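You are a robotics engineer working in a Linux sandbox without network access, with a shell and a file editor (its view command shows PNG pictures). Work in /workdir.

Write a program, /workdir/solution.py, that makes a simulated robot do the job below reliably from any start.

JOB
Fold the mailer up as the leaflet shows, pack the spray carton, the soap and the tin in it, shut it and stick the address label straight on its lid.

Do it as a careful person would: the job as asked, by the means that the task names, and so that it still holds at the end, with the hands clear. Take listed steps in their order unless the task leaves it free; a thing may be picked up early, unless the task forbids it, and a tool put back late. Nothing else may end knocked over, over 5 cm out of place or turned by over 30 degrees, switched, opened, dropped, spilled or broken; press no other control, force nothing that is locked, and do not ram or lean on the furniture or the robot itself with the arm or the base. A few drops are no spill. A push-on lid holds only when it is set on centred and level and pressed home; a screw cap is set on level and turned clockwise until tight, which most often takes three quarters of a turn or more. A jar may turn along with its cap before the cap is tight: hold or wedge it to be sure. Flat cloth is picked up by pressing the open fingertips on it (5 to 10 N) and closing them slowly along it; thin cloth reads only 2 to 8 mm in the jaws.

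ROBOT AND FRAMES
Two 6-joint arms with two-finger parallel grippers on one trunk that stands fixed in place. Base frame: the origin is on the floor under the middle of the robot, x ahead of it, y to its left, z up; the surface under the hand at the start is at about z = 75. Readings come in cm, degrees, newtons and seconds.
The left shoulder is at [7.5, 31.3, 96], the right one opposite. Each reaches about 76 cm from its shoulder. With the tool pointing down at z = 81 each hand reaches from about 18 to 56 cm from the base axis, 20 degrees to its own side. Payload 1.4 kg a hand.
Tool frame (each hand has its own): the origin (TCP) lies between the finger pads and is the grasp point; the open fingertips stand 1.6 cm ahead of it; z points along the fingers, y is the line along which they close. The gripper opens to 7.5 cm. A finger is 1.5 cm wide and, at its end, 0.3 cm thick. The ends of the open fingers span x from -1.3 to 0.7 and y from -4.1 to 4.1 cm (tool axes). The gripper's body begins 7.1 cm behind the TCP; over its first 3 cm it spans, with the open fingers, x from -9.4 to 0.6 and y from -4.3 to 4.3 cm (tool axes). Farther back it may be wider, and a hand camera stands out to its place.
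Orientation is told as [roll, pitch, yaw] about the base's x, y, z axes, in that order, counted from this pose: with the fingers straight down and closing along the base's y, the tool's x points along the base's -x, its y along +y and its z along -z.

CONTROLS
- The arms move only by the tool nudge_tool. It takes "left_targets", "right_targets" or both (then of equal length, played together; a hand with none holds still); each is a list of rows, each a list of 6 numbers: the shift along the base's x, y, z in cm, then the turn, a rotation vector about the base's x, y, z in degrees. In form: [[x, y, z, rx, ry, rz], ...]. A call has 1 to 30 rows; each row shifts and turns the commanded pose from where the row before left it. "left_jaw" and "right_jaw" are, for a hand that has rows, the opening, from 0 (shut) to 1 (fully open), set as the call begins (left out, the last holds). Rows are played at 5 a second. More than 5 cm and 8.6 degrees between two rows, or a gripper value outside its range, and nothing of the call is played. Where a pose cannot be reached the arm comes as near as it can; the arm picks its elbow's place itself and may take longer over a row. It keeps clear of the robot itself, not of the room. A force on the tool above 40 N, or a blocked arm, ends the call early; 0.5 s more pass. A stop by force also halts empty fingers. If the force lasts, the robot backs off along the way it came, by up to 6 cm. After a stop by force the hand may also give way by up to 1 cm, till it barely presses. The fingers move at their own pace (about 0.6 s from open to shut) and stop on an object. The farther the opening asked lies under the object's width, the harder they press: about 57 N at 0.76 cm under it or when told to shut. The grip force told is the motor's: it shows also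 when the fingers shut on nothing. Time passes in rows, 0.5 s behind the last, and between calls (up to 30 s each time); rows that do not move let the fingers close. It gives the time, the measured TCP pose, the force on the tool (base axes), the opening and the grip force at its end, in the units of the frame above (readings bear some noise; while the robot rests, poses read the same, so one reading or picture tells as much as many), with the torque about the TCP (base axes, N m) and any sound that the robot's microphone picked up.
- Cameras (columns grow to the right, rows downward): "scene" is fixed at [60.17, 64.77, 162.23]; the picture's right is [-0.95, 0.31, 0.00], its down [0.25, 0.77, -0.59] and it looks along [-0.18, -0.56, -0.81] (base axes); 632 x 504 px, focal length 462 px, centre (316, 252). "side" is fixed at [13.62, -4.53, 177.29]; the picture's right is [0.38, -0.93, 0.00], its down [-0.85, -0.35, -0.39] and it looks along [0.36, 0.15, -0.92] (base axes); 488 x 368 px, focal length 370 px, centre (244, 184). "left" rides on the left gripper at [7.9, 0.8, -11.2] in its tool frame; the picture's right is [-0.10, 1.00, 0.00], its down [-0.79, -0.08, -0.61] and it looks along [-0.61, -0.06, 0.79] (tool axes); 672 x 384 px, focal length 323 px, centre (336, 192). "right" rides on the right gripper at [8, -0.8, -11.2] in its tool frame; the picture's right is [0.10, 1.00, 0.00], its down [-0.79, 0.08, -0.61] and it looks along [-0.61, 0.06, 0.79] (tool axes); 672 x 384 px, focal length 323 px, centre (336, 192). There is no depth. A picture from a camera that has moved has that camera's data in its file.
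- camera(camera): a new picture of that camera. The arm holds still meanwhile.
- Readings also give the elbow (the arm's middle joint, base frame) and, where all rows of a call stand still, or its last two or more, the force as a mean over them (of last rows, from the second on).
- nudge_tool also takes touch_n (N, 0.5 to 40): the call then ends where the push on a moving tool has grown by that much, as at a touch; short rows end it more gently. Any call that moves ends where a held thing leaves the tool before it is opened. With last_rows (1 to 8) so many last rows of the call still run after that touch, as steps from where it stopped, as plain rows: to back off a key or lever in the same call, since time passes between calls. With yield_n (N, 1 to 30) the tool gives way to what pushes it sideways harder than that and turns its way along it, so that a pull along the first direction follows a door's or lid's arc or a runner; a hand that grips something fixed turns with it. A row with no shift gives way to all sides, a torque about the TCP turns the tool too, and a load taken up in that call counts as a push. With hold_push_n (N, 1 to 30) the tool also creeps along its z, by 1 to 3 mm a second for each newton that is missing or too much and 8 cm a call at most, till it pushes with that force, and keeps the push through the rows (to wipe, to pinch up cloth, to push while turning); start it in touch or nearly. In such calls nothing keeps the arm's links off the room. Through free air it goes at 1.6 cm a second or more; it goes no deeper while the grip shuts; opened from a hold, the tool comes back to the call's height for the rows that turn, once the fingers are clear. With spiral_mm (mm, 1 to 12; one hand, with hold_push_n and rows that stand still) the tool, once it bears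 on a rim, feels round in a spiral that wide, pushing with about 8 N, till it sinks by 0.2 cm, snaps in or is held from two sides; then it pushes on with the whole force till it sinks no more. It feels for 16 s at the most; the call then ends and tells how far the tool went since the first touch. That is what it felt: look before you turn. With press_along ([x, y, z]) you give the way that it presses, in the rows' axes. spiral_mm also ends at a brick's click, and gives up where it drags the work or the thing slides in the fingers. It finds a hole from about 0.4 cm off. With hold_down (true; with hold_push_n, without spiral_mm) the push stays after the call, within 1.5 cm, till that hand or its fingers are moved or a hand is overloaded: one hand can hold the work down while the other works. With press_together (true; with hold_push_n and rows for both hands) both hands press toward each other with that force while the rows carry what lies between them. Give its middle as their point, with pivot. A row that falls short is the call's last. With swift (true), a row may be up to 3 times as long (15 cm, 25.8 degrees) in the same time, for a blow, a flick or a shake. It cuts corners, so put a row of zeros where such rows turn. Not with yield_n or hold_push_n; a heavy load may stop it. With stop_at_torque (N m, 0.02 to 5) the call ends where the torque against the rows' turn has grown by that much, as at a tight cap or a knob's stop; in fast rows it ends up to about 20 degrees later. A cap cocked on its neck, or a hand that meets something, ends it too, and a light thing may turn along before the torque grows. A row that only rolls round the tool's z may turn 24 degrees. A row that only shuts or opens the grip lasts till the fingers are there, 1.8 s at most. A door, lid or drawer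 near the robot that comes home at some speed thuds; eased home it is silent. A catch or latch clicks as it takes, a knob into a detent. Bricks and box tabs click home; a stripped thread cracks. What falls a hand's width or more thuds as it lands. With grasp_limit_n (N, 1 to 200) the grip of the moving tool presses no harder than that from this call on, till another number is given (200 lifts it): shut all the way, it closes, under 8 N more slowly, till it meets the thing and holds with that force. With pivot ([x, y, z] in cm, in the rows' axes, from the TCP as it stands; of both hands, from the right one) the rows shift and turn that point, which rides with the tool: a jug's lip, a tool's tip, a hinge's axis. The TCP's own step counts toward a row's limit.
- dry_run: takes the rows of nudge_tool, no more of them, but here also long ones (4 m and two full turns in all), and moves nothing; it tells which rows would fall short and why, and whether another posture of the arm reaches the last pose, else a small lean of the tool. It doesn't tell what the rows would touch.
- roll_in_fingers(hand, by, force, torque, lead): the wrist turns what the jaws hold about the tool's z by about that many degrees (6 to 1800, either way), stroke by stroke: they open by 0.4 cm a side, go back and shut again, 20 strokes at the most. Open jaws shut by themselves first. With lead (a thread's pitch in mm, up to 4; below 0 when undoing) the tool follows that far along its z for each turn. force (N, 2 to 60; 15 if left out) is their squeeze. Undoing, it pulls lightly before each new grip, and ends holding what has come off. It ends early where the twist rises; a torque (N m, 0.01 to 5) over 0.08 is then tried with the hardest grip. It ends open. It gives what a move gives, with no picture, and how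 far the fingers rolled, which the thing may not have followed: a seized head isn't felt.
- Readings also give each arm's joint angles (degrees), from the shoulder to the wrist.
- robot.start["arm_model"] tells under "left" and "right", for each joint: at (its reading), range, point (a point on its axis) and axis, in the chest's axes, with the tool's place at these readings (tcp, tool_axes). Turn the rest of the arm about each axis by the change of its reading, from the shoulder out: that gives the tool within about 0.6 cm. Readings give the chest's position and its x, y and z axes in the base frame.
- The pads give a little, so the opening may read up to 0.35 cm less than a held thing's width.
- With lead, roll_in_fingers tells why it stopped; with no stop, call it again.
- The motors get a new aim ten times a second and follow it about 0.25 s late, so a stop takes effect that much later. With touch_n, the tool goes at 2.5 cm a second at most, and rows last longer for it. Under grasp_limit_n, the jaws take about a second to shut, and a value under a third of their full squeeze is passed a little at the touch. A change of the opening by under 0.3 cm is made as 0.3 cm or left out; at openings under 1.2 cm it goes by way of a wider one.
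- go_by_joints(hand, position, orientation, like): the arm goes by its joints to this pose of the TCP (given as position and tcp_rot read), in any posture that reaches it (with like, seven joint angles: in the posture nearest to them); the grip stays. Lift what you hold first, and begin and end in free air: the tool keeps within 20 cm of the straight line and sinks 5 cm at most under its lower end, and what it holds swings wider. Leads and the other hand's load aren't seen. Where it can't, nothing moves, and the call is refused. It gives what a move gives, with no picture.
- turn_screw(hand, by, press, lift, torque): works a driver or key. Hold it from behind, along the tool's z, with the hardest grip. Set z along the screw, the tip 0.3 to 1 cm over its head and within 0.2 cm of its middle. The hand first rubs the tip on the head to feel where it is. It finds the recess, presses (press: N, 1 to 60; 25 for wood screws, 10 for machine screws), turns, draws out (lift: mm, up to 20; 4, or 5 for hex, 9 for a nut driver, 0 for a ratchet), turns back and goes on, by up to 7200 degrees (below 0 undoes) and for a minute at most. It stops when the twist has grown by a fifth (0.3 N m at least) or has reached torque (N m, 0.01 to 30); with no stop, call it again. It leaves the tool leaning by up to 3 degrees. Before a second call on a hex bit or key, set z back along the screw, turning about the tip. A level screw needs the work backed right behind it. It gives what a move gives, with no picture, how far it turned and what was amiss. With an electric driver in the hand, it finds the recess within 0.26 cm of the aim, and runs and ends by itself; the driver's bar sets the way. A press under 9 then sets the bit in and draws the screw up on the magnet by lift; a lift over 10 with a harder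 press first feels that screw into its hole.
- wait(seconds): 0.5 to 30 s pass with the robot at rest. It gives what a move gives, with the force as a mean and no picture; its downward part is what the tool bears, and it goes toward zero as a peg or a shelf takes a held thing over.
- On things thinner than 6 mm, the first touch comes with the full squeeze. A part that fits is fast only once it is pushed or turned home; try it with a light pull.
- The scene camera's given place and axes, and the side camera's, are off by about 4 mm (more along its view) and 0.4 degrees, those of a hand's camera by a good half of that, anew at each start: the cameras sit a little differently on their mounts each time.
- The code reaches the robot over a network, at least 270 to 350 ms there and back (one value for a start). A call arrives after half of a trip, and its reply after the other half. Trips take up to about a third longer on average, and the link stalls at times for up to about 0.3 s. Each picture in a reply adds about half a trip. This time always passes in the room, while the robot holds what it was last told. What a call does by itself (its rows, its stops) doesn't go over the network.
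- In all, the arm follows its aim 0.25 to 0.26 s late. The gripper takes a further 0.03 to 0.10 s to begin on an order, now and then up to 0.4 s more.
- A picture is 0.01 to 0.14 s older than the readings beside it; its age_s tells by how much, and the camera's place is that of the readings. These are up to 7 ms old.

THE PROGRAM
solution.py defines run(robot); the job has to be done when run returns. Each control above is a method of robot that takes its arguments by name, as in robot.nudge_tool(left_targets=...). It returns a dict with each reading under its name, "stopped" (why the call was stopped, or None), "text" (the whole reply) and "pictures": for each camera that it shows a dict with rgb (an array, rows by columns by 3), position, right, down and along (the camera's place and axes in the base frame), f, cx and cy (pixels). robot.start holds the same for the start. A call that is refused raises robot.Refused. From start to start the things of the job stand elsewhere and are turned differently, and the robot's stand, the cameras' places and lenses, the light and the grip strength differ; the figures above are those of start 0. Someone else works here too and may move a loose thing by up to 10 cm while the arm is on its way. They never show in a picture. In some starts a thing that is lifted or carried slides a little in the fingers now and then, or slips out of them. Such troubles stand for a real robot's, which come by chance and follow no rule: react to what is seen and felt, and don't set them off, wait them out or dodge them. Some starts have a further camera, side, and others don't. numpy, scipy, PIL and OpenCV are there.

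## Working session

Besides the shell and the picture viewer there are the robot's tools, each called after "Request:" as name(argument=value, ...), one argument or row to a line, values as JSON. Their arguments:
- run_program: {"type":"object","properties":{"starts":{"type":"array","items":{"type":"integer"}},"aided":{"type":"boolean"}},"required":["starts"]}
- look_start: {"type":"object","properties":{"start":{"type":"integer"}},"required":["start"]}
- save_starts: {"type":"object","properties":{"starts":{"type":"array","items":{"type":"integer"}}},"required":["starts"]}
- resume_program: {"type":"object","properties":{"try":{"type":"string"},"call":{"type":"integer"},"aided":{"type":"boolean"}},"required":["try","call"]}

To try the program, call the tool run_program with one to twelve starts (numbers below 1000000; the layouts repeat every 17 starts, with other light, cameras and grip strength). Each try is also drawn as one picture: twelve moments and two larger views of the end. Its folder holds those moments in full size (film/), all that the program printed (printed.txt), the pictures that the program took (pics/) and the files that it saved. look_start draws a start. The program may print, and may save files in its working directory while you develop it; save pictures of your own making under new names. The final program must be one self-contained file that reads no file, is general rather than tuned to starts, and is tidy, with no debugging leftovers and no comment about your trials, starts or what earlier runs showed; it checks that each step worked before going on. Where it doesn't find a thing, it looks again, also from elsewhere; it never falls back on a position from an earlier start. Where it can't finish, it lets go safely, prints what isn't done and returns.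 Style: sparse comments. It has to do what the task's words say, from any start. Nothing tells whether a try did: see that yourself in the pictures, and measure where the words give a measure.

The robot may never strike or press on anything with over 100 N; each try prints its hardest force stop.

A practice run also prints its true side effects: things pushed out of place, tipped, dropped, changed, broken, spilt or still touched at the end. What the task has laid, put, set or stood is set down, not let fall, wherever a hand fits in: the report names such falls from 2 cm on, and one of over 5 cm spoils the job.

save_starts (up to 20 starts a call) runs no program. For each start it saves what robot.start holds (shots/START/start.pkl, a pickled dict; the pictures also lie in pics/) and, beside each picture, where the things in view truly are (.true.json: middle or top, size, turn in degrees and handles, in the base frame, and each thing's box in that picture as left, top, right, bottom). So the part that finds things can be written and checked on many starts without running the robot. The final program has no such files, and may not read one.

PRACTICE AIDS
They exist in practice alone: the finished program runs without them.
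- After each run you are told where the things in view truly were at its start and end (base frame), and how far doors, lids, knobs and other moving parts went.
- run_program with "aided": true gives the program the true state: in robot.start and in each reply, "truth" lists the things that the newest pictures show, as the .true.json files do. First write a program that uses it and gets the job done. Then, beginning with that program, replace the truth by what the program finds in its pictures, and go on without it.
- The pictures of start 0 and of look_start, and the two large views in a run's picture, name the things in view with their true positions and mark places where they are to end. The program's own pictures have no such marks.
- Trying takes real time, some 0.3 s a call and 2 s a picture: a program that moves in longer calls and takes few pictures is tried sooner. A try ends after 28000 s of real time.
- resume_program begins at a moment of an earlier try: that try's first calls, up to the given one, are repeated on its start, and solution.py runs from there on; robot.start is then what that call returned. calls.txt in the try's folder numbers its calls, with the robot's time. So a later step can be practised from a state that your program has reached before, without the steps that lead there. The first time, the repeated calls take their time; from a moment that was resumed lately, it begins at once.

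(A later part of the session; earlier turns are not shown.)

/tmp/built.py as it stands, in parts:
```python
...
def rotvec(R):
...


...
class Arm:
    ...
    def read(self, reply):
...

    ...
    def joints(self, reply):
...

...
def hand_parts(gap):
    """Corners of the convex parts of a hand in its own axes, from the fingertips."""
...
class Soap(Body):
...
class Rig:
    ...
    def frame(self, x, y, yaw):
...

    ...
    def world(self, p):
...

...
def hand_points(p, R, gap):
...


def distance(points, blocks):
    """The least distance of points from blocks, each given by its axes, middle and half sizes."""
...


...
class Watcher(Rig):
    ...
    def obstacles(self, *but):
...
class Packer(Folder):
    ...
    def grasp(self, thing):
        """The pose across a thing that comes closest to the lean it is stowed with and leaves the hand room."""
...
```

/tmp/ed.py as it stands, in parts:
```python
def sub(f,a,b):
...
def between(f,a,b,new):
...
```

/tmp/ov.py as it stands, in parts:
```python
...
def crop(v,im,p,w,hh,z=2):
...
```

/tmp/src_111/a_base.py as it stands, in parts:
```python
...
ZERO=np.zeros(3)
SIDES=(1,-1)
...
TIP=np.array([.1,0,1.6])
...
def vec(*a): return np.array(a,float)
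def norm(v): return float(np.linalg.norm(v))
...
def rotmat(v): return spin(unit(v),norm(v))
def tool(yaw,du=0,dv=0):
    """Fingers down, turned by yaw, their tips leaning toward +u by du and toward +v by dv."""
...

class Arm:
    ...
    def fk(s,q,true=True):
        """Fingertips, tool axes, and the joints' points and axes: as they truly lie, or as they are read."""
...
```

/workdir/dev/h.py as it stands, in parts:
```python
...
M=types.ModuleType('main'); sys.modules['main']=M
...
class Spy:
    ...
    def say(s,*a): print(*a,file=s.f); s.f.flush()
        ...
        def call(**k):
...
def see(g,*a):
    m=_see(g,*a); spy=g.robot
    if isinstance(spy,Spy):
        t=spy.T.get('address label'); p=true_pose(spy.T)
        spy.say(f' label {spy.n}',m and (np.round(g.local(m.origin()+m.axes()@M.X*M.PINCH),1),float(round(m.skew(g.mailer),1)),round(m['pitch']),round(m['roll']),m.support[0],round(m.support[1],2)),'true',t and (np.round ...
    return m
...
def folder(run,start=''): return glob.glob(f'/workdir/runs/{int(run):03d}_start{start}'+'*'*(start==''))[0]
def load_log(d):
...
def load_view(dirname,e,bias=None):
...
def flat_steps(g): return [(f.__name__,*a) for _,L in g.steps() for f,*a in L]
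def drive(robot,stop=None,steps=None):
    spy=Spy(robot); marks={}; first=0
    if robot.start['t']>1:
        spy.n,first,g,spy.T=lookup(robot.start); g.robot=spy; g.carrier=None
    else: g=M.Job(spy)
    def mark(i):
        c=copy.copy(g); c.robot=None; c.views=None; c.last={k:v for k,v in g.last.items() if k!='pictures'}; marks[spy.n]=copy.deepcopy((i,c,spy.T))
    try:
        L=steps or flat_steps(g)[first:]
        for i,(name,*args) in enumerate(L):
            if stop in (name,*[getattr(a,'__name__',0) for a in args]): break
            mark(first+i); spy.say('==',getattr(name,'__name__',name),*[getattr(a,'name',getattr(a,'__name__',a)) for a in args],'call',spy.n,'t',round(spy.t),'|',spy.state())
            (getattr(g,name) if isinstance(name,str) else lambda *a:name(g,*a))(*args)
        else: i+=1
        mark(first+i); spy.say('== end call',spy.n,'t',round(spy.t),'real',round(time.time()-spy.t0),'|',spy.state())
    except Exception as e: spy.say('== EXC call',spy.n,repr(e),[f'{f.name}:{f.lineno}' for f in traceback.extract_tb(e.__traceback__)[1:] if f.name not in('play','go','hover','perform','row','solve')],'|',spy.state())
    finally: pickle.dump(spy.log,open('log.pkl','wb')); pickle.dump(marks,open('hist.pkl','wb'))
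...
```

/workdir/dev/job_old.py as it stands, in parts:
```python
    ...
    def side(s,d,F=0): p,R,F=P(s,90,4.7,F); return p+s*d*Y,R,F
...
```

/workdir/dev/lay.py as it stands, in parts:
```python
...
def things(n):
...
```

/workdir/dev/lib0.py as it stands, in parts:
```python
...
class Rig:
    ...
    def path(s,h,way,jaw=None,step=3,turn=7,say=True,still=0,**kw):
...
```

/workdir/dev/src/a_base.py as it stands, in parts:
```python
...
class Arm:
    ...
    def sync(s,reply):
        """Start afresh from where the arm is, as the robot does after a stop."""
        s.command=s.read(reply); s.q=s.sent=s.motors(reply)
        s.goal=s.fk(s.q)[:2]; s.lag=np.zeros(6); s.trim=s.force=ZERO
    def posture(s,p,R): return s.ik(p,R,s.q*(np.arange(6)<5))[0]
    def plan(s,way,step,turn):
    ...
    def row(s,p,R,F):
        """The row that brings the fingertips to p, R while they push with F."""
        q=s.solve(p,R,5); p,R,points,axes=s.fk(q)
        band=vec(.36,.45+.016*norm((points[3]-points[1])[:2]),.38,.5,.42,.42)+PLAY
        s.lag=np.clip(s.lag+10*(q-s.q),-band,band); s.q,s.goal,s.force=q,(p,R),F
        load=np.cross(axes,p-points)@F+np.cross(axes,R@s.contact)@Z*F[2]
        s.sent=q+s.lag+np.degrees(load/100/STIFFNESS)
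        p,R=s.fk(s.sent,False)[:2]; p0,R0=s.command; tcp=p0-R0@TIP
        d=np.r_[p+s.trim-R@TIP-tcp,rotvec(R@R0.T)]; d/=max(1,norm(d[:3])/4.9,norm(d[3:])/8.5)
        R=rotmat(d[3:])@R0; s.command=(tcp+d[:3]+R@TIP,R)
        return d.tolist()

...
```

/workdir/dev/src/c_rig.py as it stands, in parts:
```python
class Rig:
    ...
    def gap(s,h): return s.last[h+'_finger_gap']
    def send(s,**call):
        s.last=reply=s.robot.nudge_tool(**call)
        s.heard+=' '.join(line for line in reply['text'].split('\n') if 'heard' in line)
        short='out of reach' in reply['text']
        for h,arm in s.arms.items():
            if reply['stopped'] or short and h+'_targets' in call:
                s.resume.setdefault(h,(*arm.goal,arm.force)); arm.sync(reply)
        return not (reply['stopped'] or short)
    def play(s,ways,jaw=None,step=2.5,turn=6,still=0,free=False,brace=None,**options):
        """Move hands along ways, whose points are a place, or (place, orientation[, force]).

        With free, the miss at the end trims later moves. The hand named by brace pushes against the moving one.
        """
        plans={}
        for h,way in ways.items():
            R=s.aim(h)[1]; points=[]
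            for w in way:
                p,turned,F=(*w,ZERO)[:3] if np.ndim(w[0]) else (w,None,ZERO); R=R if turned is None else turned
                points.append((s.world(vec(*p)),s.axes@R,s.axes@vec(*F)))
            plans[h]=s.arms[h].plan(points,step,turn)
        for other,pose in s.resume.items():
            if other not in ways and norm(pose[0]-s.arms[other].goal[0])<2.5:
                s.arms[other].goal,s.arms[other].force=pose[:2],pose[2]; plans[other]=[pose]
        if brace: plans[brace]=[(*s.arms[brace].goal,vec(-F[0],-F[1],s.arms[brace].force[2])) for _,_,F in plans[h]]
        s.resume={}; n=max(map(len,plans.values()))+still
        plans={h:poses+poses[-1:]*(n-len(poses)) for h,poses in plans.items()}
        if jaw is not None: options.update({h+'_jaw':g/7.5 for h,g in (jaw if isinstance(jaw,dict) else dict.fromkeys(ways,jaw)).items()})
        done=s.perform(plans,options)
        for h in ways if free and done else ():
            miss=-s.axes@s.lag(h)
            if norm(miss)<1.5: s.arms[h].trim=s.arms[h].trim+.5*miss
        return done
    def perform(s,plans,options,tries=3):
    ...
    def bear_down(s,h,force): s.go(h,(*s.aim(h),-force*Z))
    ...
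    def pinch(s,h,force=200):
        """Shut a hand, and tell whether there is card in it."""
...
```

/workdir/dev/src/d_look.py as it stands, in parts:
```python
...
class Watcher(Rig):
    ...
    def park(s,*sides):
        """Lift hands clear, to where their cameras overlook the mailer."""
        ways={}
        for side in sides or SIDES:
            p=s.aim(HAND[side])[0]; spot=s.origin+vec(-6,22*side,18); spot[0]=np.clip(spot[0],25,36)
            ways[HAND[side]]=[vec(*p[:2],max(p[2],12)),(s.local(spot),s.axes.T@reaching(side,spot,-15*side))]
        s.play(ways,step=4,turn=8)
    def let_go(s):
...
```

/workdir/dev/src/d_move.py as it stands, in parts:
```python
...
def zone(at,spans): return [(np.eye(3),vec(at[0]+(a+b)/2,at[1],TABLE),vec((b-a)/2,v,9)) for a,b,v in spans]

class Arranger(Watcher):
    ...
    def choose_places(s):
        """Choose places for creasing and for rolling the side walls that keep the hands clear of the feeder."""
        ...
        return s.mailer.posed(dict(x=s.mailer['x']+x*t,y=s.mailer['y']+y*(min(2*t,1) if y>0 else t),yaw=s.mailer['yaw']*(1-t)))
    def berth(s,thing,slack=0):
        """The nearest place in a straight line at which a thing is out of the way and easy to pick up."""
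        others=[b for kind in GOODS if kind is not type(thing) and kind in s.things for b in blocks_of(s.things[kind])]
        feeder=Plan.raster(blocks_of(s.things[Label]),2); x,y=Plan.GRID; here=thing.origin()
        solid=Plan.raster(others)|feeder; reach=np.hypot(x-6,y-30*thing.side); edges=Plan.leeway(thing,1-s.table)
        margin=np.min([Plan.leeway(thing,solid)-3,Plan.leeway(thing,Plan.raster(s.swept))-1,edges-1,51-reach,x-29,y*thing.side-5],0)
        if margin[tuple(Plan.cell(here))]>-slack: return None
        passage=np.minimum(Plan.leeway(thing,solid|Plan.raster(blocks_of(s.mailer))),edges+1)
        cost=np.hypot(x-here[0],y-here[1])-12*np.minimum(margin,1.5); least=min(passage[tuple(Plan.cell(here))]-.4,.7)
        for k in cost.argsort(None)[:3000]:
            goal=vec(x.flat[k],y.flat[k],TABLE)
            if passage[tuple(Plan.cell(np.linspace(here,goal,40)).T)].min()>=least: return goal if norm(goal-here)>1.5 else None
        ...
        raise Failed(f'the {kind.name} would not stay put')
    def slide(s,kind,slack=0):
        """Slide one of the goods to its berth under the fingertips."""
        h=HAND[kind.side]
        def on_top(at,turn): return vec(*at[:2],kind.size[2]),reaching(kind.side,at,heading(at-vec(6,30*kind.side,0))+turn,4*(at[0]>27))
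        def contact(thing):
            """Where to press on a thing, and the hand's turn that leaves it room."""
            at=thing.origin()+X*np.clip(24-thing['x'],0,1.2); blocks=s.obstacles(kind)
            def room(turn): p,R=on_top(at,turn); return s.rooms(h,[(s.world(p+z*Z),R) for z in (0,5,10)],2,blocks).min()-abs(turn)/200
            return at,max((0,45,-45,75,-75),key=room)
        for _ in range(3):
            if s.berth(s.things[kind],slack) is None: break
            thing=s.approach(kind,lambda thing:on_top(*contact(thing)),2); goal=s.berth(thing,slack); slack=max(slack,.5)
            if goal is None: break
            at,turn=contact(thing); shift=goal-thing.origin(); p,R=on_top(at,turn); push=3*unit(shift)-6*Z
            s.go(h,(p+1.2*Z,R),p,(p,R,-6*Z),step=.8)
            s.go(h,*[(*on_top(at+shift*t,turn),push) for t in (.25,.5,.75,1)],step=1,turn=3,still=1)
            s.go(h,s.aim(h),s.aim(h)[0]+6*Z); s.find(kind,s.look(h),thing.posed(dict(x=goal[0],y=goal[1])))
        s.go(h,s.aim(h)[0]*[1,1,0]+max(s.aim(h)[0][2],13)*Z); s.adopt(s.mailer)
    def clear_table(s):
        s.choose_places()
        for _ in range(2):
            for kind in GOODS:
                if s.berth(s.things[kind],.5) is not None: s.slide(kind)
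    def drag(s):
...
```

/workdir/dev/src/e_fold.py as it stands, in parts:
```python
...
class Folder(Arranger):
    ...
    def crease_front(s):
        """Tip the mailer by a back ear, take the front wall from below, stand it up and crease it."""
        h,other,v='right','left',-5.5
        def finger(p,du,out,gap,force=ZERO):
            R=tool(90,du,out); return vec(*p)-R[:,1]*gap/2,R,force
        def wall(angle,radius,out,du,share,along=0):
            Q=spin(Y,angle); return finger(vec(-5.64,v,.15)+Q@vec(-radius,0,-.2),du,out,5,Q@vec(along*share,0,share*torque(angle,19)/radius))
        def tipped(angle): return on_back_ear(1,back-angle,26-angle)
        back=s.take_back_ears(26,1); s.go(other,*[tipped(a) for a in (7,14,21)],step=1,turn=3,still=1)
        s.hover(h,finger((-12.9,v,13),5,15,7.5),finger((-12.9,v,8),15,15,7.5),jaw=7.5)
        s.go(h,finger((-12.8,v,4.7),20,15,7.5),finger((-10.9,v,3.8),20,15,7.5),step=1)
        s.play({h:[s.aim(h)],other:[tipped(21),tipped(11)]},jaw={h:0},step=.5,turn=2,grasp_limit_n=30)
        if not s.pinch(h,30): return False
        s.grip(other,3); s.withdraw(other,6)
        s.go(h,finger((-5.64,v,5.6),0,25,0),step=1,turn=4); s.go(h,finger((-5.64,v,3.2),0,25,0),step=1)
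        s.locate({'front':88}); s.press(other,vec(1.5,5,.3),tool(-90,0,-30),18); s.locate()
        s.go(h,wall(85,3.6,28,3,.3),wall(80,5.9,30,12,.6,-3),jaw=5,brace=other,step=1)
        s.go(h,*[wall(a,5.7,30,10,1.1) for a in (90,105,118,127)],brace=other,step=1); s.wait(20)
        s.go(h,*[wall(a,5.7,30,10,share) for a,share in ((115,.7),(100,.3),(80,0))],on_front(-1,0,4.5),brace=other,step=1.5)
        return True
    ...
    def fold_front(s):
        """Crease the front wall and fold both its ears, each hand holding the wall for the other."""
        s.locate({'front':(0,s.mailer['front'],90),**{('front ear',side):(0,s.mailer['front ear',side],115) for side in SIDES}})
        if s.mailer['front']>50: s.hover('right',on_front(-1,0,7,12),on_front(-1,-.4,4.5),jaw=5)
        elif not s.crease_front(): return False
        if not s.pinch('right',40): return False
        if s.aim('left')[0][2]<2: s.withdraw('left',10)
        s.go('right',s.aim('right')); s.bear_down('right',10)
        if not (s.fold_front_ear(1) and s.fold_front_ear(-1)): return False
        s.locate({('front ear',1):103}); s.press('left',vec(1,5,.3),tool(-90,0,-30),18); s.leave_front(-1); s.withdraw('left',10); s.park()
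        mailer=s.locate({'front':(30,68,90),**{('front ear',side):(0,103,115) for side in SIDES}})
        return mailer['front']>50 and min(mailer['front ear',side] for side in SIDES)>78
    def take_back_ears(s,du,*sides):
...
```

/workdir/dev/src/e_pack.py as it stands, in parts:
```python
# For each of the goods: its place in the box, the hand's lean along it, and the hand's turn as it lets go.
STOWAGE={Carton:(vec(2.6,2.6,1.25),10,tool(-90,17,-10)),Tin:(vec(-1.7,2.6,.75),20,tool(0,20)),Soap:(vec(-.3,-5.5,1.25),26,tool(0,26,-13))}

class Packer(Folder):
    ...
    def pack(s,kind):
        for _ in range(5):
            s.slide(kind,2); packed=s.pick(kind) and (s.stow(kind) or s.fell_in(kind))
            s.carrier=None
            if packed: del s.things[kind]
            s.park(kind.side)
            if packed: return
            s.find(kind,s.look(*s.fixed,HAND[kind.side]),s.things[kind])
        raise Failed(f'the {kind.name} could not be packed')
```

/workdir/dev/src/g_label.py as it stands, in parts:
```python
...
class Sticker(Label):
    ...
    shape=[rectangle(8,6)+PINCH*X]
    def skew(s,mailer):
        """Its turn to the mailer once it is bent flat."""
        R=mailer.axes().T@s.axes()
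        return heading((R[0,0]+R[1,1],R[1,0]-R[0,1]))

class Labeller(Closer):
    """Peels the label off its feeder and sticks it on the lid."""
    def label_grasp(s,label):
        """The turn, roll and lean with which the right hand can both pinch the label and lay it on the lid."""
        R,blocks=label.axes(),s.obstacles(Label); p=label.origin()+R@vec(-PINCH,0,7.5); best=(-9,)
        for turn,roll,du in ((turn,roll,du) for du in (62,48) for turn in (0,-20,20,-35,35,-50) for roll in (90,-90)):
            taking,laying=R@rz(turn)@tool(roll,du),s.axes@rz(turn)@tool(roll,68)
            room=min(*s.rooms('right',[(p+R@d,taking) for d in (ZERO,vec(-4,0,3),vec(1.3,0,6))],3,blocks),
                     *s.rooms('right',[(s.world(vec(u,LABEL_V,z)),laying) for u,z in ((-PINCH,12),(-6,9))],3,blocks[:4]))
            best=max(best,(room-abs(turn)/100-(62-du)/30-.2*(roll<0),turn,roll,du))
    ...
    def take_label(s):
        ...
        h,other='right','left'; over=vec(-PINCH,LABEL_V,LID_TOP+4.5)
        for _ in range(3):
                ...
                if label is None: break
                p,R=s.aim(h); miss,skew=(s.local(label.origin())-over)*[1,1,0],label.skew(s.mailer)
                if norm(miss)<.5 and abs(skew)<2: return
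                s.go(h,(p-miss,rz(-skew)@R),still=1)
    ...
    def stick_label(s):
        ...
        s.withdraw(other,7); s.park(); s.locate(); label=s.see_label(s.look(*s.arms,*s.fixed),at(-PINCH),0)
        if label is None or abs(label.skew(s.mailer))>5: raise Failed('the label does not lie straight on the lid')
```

```bash
cd /tmp; cat > /tmp/p5.py <<'E'
from ov import *
import pickle
from main import *
d=h.folder(112,113); L=h.load_log(d); H=pickle.load(open(d+'/hist.pkl','rb')); g=H[401][1]
print(g.things[Label].pose, g.things[Soap].pose)
g.frame(0,0,0); th=Soap(x=28.3,y=-22.1,yaw=1.5); p,R=g.grasp(th); print(R)
for z in (0,3.3):
    pts=hand_points(g.world(p+z*Z),R,7.5); print([round(distance(pts,[b]),1) for b in g.obstacles(Soap)[:4]])
    for part in hand_parts(7.5)[6:]: P=g.world(p+z*Z)+part@R.T; print(P.min(0),P.max(0))
a=g.arms['right']; q=a.ik(g.world(p+3.3*Z),R,a.q)[0]; print(q,a.fk(q)[2])
e=[e for e in L if e['n']==411][0]; e2=[e for e in L if e['n']==412][0]
cv2.imwrite('/tmp/m.png',np.hstack([cv2.resize(cv2.imread(x['file']),(900,700)) for x in (e,e2)]))
E
python3 p5.py; cd /workdir; python3 dev/o.py 112 107 305:322 v | cut -c1-150;  python3 dev/o.py 112 114 262:282 v | cut -c1-150; python3 dev/o.py 112 114 440:482 v | cut -c1-150
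```

```text
{'x': np.float64(37.65301272830338), 'y': np.float64(-31.040101677206607), 'z': 0.0, 'yaw': np.float64(0.29077194137188894), 'pitch': 0.0, 'roll': 0.0} {'x': np.float64(28.179329129650455), 'y': np.float64(-22.202070006971994), 'z': 0.0, 'yaw': np.float64(1.7477449633981221), 'pitch': 0.0, 'roll': 0.0}
[[-0.9  -0.03  0.44]
 [-0.02  1.    0.01]
 [-0.44  0.   -0.9 ]]
[np.float64(32.7), np.float64(0.0), np.float64(40.3), np.float64(0.0)]
[ 22.7  -26.54  83.05] [ 33.14 -17.68  89.95]
[ 18.5  -25.97  86.44] [ 30.   -18.57 100.62]
[ 14.79 -23.15  83.85] [ 24.42 -21.5   89.49]
[ 12.24 -24.72  82.03] [ 16.68 -20.21  86.4 ]
[np.float64(34.4), np.float64(0.0), np.float64(40.3), np.float64(0.0)]
[ 22.7  -26.54  86.35] [ 33.14 -17.68  93.25]
[ 18.5  -25.97  89.74] [ 30.   -18.57 103.92]
[ 14.79 -23.15  87.15] [ 24.42 -21.5   92.79]
[ 12.24 -24.72  85.33] [ 16.68 -20.21  89.7 ]
[ 19.69  -2.53 154.17   6.45  95.89  20.93] [[  4.85 -29.26  91.93]
 [  6.68 -28.57  96.04]
 [  5.35 -28.92 122.41]
 [ 21.42 -23.22 103.82]
 [ 27.73 -20.99  98.76]
 [ 25.9  -22.17  93.93]]
### 112_start107
#305 L199 r [-0.5 -7.7 4.2] e [0 0.3 -0] F [-3 -6 1] g 4.58 | rfear=98 rinn=43 rout=90
#306 L200 r [3 -8.2 3.6] e [-1.8 0.2 -0.2] F [0 3 0] g 3.65 | @=(40.6, 18.0, -1, 0) lfear=104 rbear=92 rfear=94 rinn=49
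#307 L201 r [3 -9.5 3.2] e [-0.8 0.8 0.2] F [0 5 0] g 2.18 | @=(40.7, 17.9, 0, 0) lfear=103 rbear=90 rfear=91 rinn=64
#308 grip r 2.18 7.9
== seat_wall -1 call 308 t 524 | rfear=91 rinn=64 rout=90 @40.7,17.9,0
#309 L206 r [3 -9.5 3.2] e [-0.8 0.8 0.2] F [1 5 0] g 2.18 | @=(40.8, 17.9, 0, 0)
#310 grip r 1.54 50.4 @=(40.9, 17.9, 1, 1) back=85 lbear=93 rinn=91
#311 grip r 2.43 0.6 @=(40.9, 17.9, 1, 0) rbear=89 rfear=89 rinn=80 rout=88
#312 L207 r [3 -9.5 2.8] e [-0 0.9 0.4] F [0 2 1] g 2.43 | rinn=77 rout=89
 !! 313 ['stopped in row 1 (left hand): the force on the tool passed its limit at 40 N (the readings are from after the stop); the commanded pose is n
#313 grip r 0.86 54.0 @=(41.1, 17.9, 1, 0) back=84 front=87 lbear=95 rbear=90 rfear=90 rinn=110 rout=90
#314 L208 r [3 -9.5 3.2] e [-0 0.1 0] F [3 6 -1] g 0.93 | @=(41.0, 17.9, 0, 0) back=82 front=88 lbear=94 lfear=102
#315 L209 r [3 -9.5 2] e [-0.2 -0.1 -0.4] F [-2 1 20] g 0.93 | rinn=105
#316 L212 r [3 -9.5 2] e [0.2 0.1 -0] F [-4 -5 7] g 0.93 | back=83 rinn=104
#317 grip r 2.43 0.1 rinn=102
 !! 318 ['heard: click, click']
#318 L212 r [3 -9.5 2] e [-0.2 0.7 -0.4] F [-1 -3 18] g 2.46 | lout=1 rbear=91 rinn=98
#319 L213 r [3 -9.5 2.2] e [0.1 0.4 -0.3] F [1 0 3] g 2.43 | rbear=90 rinn=97
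#320 L206 r [3 -9.5 3.2] e [-0.2 0.1 -0.1] F [0 1 -1] g 2.43 |
#321 grip r 0.86 54.0 rinn=98
#322 L208 r [3 -9.5 3.2] e [-0.3 0.1 -0.1] F [0 3 1] g 0.93 |
### 112_start114
#262 grip r 0.61 32.2
#263 L93 r [-6.4 -7 4.4] e [0.4 -0 -0] F [0 0 8] g 0.61 |
#264 L97 l [-5.5 6.9 4.6] e [0.3 0.6 -0.3] F [-3 0 0] g 4.21 | lfear=131
#265 L98 l [-6.9 9.9 12.1] e [0.1 0.7 -0.1] F [0 -1 -2] g 4.21 | lfear=104
 @269 L108 at [42 7.4 -0.2] err [-0.2 -0.2 -0.2] 991 0.89 | F 78.1/77.9 B 38.9/38.9
#270 L108 l [1 5 1.7] e [0.4 -0.1 0.2] F [-1 0 2] g 0.0 |
#271 L108 l [1 5 0.3] e [-0.1 0.2 -0.3] F [-2 1 20] g 0.0 |
#272 L97 r [-5.5 -7 4.6] e [-0 -0.6 -0.4] F [-4 -2 1] g 4.21 | front=70 rfear=127
#273 L98 r [-6.9 -10 12.1] e [0.5 -0.4 0.3] F [4 3 1] g 4.21 | front=73 rfear=103
#274 L108 l [1 10 9] e [0 0.5 0.1] F [0 0 -3] g 0.0 |
#275 L93 l [-6.1 22 18] e [-0.1 0.5 -0.1] F [-1 -1 -2] g 0.0 |
#275 L93 r [-5.9 -22 18] e [-0 -0.3 -0.3] F [-5 -3 -2] g 4.21 |
 @279 L109 at [42 7.3 -0.1] err [-0.2 -0.3 -0.1] 1343 0.83 rfear:77/103
== let go call 279 | back=39 front=73 lbear=96 lfear=104 lid=1 rfear=103 @42.2,7.6,0
#280 L98 l [-6.1 22 18] e [-0 0.6 -0.1] F [0 0 -2] g 0.0 |
#281 grip l 3.49 0.1
#282 L98 r [-6 -22 18] e [0.1 -0.3 -0.3] F [-4 -1 -1] g 4.21 |
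### 112_start114
#440 L200 l [3 8.2 3.6] e [-0.6 -0.6 -0.7] F [0 0 4] g 3.94 | @=(42.2, 9.8, 0, 0) lbear=91 lfear=92 linn=47 lout=89 ltop=98
#441 L201 l [3 9.5 3.2] e [-0.2 -1.1 -0.4] F [-1 -2 2] g 2.3 | lbear=90 lfear=90 linn=64
#442 grip l 2.29 8.1
== seat_wall 1 call 442 t 696 | lbear=90 lfear=90 linn=64 lout=89 ltop=98 @42.2,9.8,0
#443 L206 l [3 9.5 3.2] e [-0.2 -1.1 -0.4] F [-1 -3 2] g 2.29 | linn=65 ltop=97
#444 grip l 1.67 50.9 @=(42.4, 9.7, -1, 0) linn=88 ltop=80
 !! 445 ["left hand out of reach, approached as far as the arm can: row 1 (row 1: the arm can't take that pose from this posture; short by 0.0 cm and 
#445 grip l 2.39 0.0 linn=107 lout=90 ltop=70
#446 L207 l [3 9.5 2.8] e [-0.1 0.2 -0.2] F [-1 0 2] g 2.41 |
#447 grip l 0.86 54.3 @=(42.3, 9.9, -1, 0) linn=108 ltop=73
#448 L208 l [3 9.5 3.2] e [-0.4 0.5 -0.4] F [-2 -4 -3] g 0.94 | @=(42.1, 10.3, 0, 1) linn=107
 !! 449 ['heard: click, click']
#449 L209 l [3 9.5 2] e [-0.2 0.6 -0.5] F [-1 -4 21] g 0.94 | @=(42.2, 10.4, -1, 0) linn=95 ltop=86
#450 grip l 1.31 0.0 linn=89 ltop=91
#451 L211 l [3 9.5 2] e [-0.2 0.5 -0.6] F [-3 -2 21] g 1.33 |
#452 L213 l [3 9.5 2.2] e [-0.5 0.3 -0.6] F [2 -3 1] g 2.41 |
#453 grip l 0.88 32.2 linn=90
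== leave_walls call 453 t 713 | linn=90 ltop=91 @42.2,10.4,-1
#454 L228 l [2.5 9.9 1.6] e [0.2 0.1 0.1] F [-1 -4 15] g 0.88 | @=(42.3, 10.5, 0, 0)
#454 L228 r [2.3 -8.8 2] e [0.2 0.1 0.1] F [-4 -5 5] g 0.88 |
#455 L226 l [2.2 10.3 1.6] e [0.1 0.6 0.1] F [1 -5 2] g 0.88 | @=(42.0, 11.2, -1, 1) rinn=88
#455 L226 r [1.8 -8.5 2] e [0.4 0.4 0.2] F [-1 -3 2] g 0.88 |
#456 L228 l [2.5 9.9 1.6] e [0.2 1.1 0.2] F [2 -2 1] g 2.57 | @=(41.9, 11.3, -1, 0) linn=89 ltop=90 rinn=89 rtop=91
#456 L228 r [2.3 -8.8 2] e [0.3 0.5 0.3] F [0 -1 1] g 2.59 |
#457 L229 l [-5 14 13] e [-0.3 1.3 -0.5] F [-4 0 -2] g 2.57 |
#457 L229 r [-5 -14 13] e [0.2 0.1 0.6] F [0 1 -2] g 2.59 |
#458 L93 l [-6 22 18] e [-0.6 1.1 -0.6] F [-4 -1 -2] g 2.57 |
#458 L93 r [-6 -22 18] e [-0.1 0.1 0.6] F [-3 -2 -2] g 2.59 |
 @462 L230 at [41.7 11 -0.9] err [-0.2 -0.3 0.1] 1145 0.88
== pack spray carton call 462 t 722 | @41.9,11.3,-1
#463 L67 l [-6.6 20.9 18] e [-0.5 1.1 -0.6] F [-3 -1 -2] g 2.57 |
#464 L133 l [26 35.7 12.5] e [-0.1 1 -0.1] F [4 0 0] g 7.49 |
 @465 spray [29.1 36.2 7.7] err [-0.1 -0.4 0.7] 176 0.85
#466 L47 l [29.1 36.2 4.9] e [-0 0.1 -0.5] F [-2 0 2] g 7.49 | tuck=1
 @467 spray [29 36.1 7.4] err [-0.2 -0.5 0.4] 168 0.8
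#468 L21 l [29 36.1 0.4] e [-0.1 0.3 -0.2] F [1 0 2] g 7.49 |
#469 grip l 3.37 16.3
#470 L21 l [29 36.1 3.7] e [0 0.2 0.1] F [4 0 -2] g 3.37 |
#471 L133 l [1.6 2.6 11.5] e [-0.7 0.4 -0.5] F [-5 3 -1] g 3.37 | back=89
 @475 L29 at [41.7 11 -0.8] err [-0.2 -0.3 0.2] 681 0.84
 !! 476 ['the left forearm leant on something, up to 8 N']
#478 L29 l [2.6 2.6 3.2] e [2.3 -0.5 2] F [0 0 5] g 3.37 | @=(42.7, 11.6, -5, 1) lid=0
 !! 479 ['the left forearm leant on something, up to 6 N']
#481 L29 l [2.6 2.6 1.1] e [0.7 0.2 0.8] F [0 -1 6] g 3.37 | @=(43.4, 11.8, -9, 0)
#482 grip l 4.07 0.1
```

View /tmp/m.png

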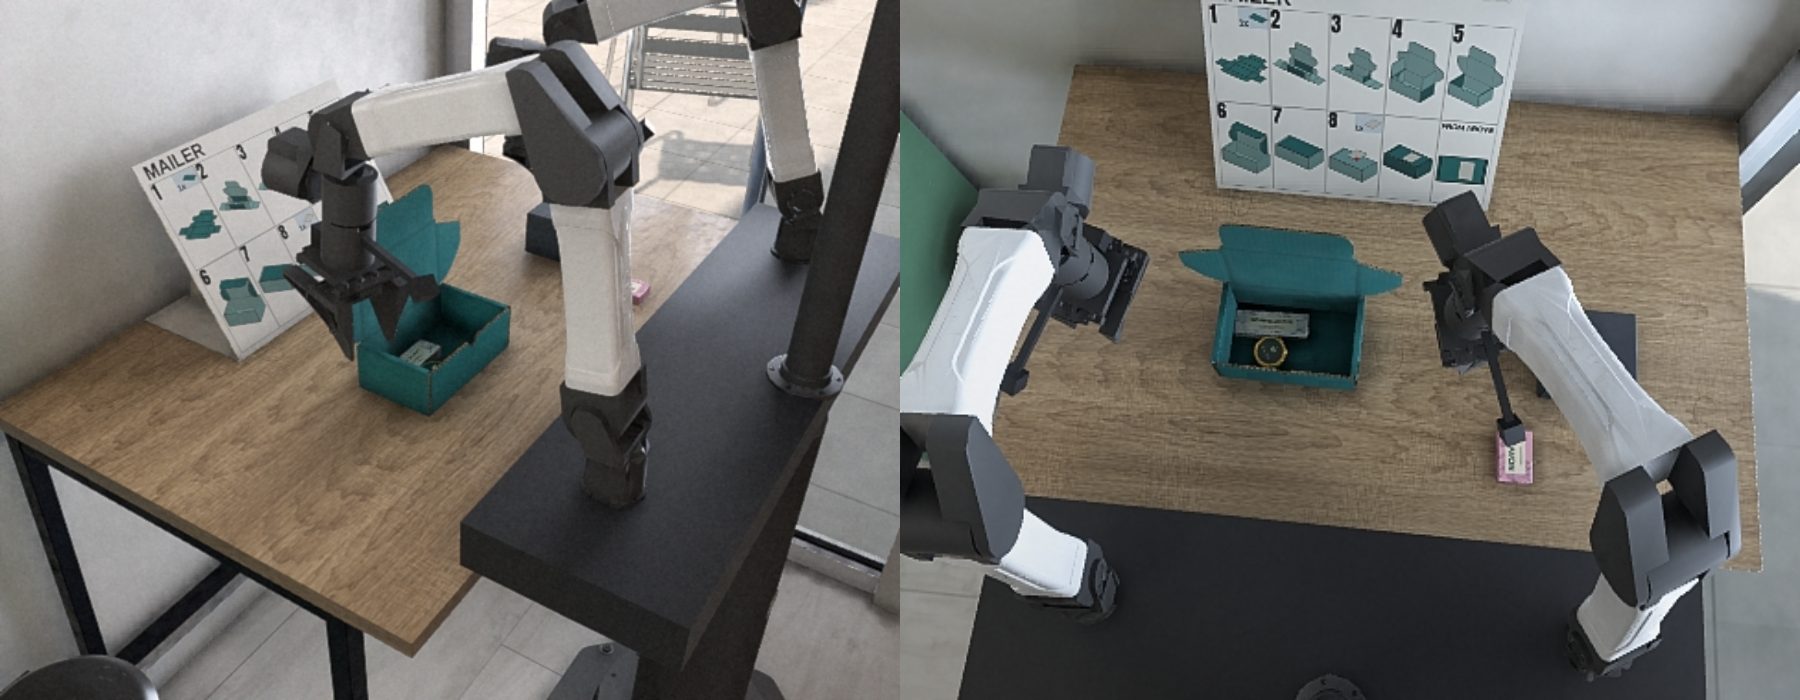

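```bash
cd /tmp; cat > /tmp/p6.py <<'E'
from ov import *
from main import *
d=h.folder(112,114); L=h.load_log(d); ims=[]
for e in L:
    if e['n'] in (472,473,477,478,480,481):
        v=h.load_view(d,e); a=e['rig'].arms['left']; p,R=a.fk(a.joints(e['rig'].last))[:2]
        print(e['n'],p,rotvec(R@a.goal[1].T),e['rig'].last['left_joint angles'],e['T']['spray carton'])
        im=cv2.resize(cv2.imread(e['file']),None,fx=3,fy=3,interpolation=cv2.INTER_CUBIC)
        ims.append(crop(v,im,[42,12,92],600,600,3))
cv2.imwrite('/tmp/m.png',np.vstack([np.hstack(ims[0::2]),np.hstack(ims[1::2])]))
E
python3 p6.py
```

```text
472 [42.7  14.03 86.03] [ 0.79  0.67 -0.33] [28.0, 17.1, 0.0, 109.5, 33.5, 87.5, -64.4] {'name': 'spray carton', 'centre': [42.7, 14.4, 87.1], 'size': [10.5, 3.4, 1.8], 'yaw': -96.0, 'tilt': 22, 'foot_top_z': [84.4, 89.7]}
473 [42.7  14.03 86.03] [ 0.79  0.67 -0.33] [28.0, 17.1, 0.0, 109.5, 33.5, 87.5, -64.4] {'name': 'spray carton', 'centre': [42.7, 14.4, 87.1], 'size': [10.5, 3.4, 1.8], 'yaw': -96.0, 'tilt': 22, 'foot_top_z': [84.4, 89.7]}
477 [46.67 13.04 80.28] [-2.14 -3.85  0.16] [26.5, 27.2, 0.0, 111.8, 15.9, 86.6, -65.0] {'name': 'spray carton', 'centre': [46.5, 13.4, 81.3], 'size': [10.5, 3.4, 1.8], 'yaw': -97.0, 'tilt': 28, 'foot_top_z': [78.3, 84.3]}
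478 [46.67 13.04 80.28] [-2.14 -3.85  0.16] [26.5, 27.2, 0.0, 111.8, 15.9, 86.6, -65.0] {'name': 'spray carton', 'centre': [46.5, 13.4, 81.3], 'size': [10.5, 3.4, 1.8], 'yaw': -97.0, 'tilt': 28, 'foot_top_z': [78.3, 84.2]}
480 [45.04 13.77 76.82] [-0.32 -0.59  0.1 ] [26.7, 30.9, 0.0, 114.3, 13.4, 86.9, -65.0] {'name': 'spray carton', 'centre': [44.9, 14.2, 77.8], 'size': [10.5, 3.4, 1.8], 'yaw': -95.0, 'tilt': 22, 'foot_top_z': [75.3, 80.4]}
481 [45.04 13.77 76.82] [-0.32 -0.59  0.1 ] [26.7, 30.9, 0.0, 114.3, 13.4, 86.9, -65.0] {'name': 'spray carton', 'centre': [44.9, 14.2, 77.8], 'size': [10.5, 3.4, 1.8], 'yaw': -95.0, 'tilt': 22, 'foot_top_z': [75.3, 80.4]}
```

View /tmp/m.png

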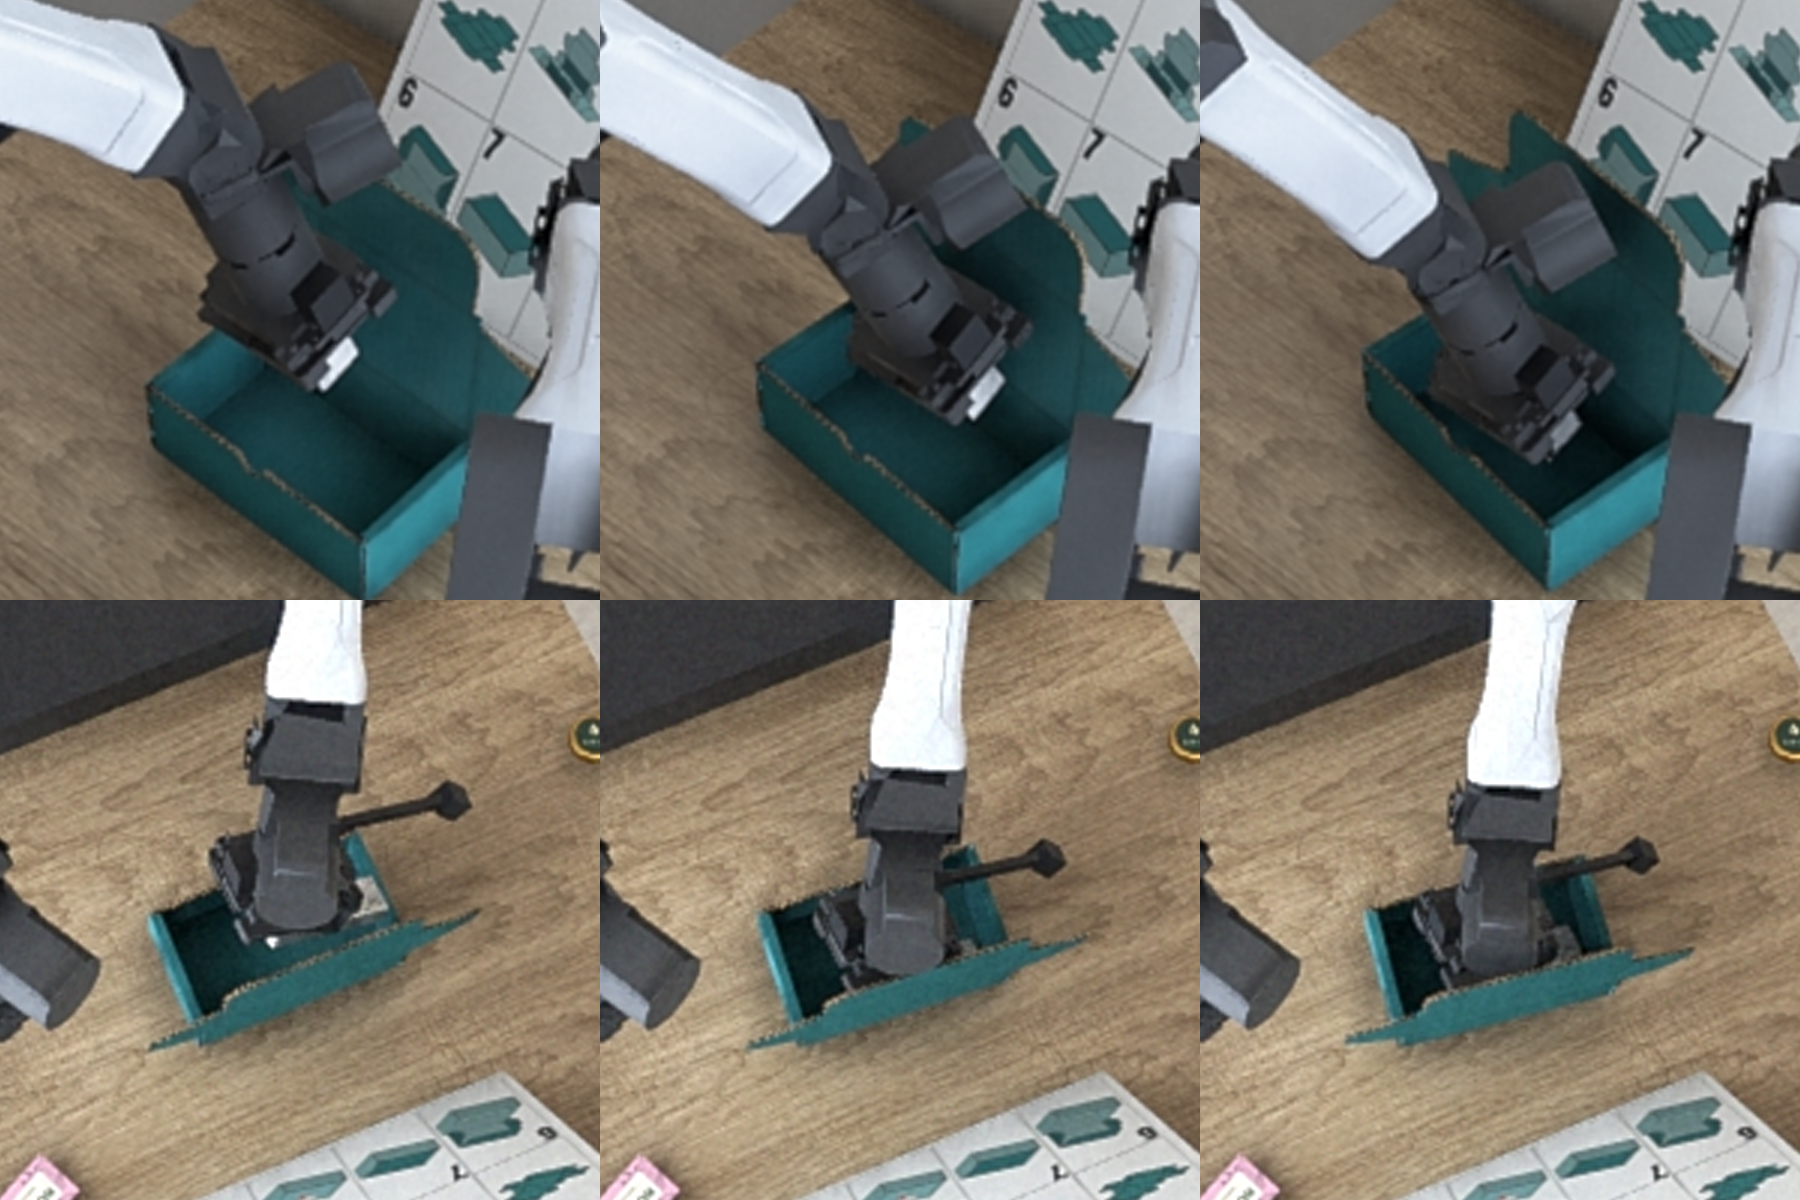

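```bash
cd /workdir; cat > /tmp/e2.py <<'E'
import sys; sys.path.insert(0,'/tmp')
from ed import *
sub('a_base.py',"s.trim=s.force=ZERO","s.force=ZERO")
sub('a_base.py',"p+s.trim-R@TIP","p-R@TIP")
sub('a_base.py',"    def posture(s,p,R):",'''    def trim(s,reply):
        """Take up half of what the hand misses its goal by in free air."""
        p,R=s.fk(s.joints(reply))[:2]; shift,turn=p-s.goal[0],rotvec(R@s.goal[1].T)
        if norm(shift)<1.8 and norm(turn)<7: s.command=s.command[0]+shift/2,rotmat(turn/2)@s.command[1]
    def posture(s,p,R):''')
between('c_rig.py',"        for h in ways if free and done else ():","        return done","        for h in ways if free and done else (): s.arms[h].trim(s.last)\n")
sub('c_rig.py',"short='out of reach' in reply['text']","short='out of reach' in reply['text'] and any(np.any(call.get(h+'_targets')) for h in s.arms)")
sub('d_look.py',"        s.play(ways,step=4,turn=8)","        s.play(ways,step=4,turn=8,free=True)")
sub('e_pack.py',"Carton:(vec(2.6,2.6,1.25),10,tool(-90,17,-10)),Tin:(vec(-1.7,","Carton:(vec(2.3,2.6,1.3),10,tool(-90,21,-10)),Tin:(vec(-1.8,")
sub('d_move.py',"def berth(s,thing,slack=0):","def berth(s,thing,slack):")
sub('d_move.py',"x-29,","x-s.nearest,")
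sub('d_move.py',"def slide(s,kind,slack=0):","def slide(s,kind,slack):")
sub('d_move.py',"is not None: s.slide(kind)","is not None: s.slide(kind,0)")
sub('d_move.py',"        s.choose_places()\n","        s.choose_places(); s.nearest=29\n")
sub('e_pack.py',"        for _ in range(5):\n            s.slide(kind,2);","        s.swept,s.nearest=zone(s.origin,((-9,12,17),)),33\n        for slack in (2,2,.5,.5,0):\n            s.slide(kind,slack);")
sub('e_fold.py',"for side in SIDES)>78","for side in SIDES)>55")
sub('e_fold.py',"        if not s.pinch(h,30): return False\n        s.bear_down(h,10)","        if not s.pinch(h,30) or s.gap(h)<.42: return False\n        s.bear_down(h,10)")
between('g_label.py',"    def skew(s,mailer):","\nclass Labeller","")
sub('g_label.py',",label.skew(s.mailer)\n",",label['yaw']-s.mailer['yaw']\n")
sub('g_label.py',"abs(label.skew(s.mailer))>5","abs(label['yaw']-s.mailer['yaw'])>5")
sub('g_label.py',"abs(skew)<2:","abs(skew)<1.5:")
E
python3 /tmp/e2.py; sed -i "s/m.skew(g.mailer)/m['yaw']-g.mailer['yaw']/" dev/h.py; grep -h -A1 "L89\|L88" runs/11[12]*/o.txt | grep grip | awk '{print $4}' | sort | uniq -c;  (python3 /tmp/t8b.py 0 1 2 3 4 5 6 7 8 &  python3 /tmp/t8b.py 9 10 11 12 13 14 15 16; wait) | sed -E "s/'(stick|take_)[a-z_]*:[0-9]+': [0-9.]+,? ?//g"
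```

```text
9 ok {} {} 13
0 ok {} {} 15
10 ok {} {} 16
1 ok {} {} 15
2 ok {} {} 14
11 ok {'clearslide:651': 0.4, } {} 20
3 ok {} {} 16
12 ok {} {} 17
4 ok {} {} 17
13 ok {} {} 16
5 ok {} {} 16
14 ok {} {} 14
6 ok {'packspratravel:1330': 0.7, } {} 15
15 ok {} {} 14
16 ok {} {} 15
7 ok {} {} 16
8 ok {} {} 14
```

```bash
cd /workdir; for d in runs/1{09,11,12}_start* shots/*; do n=$(ls $d/pics | grep -c "side.png"); [ $n -le 0 ] && echo -n "$d "; done; echo; for d in runs/11[12]_start*; do sed -n '/fold_front/,/bar_walls/p' $d/o.txt | grep grip | awk '{printf "%s%s ", $3,$4}'; echo; done
```

```text
l0.21 r0.24 l3.02 r0.27 l0.69 r0.62 
l0.21 r0.25 l3.02 r0.27 l0.63 r0.65 
l0.21 r0.23 l3.04 r0.28 l0.62 r0.64 
l0.19 r0.24 l3.02 r0.27 l0.62 r0.65 
l0.2 r0.23 l3.02 r0.28 l0.62 r0.64 
l0.22 r0.26 l3.04 r0.26 l0.61 r0.64 

l0.2 r0.25 l3.02 r0.25 l0.62 r0.65 
l0.19 r0.23 l3.04 r0.27 l0.61 r0.65 
l0.19 r0.22 l3.04 r0.26 l0.64 r0.61 
l0.2 r0.25 l3.02 r0.25 l0.64 r0.67 
l0.2 r0.24 l3.03 r0.26 l0.61 r0.63 
l0.23 r0.23 l3.04 r0.27 l0.61 r0.68 
l0.2 r0.23 l3.02 r0.25 l0.61 r0.61 l3.49 r7.51 r0.23 l0.65 r0.67 
l0.21 r0.24 l3.02 r0.25 l0.62 r0.64 
l0.21 r0.24 l3.03 r0.26 l0.65 r0.61 
```

```bash
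cd /workdir; python3 - <<'E'
t=open('dev/h.py').read()
t=t.replace("def drive(robot,stop=None,steps=None):","def drive(robot,stop=None,steps=None,blind=False):")
t=t.replace("    else: g=M.Job(spy)\n","    else:\n        g=M.Job(spy)\n        if blind: g.fixed=['scene']; spy.say('== no side camera')\n")
open('dev/h.py','w').write(t)
E
cat > solution.py <<'E'
import sys; sys.path.insert(0,'/workdir/dev'); import h
def run(robot):
    x=[t['centre'][0] for t in robot.start['truth'] if t['name']=='mailer'][0]
    h.drive(robot,blind=not(28.5<x<30 or x>43))
E
```

```text
(no output)
```

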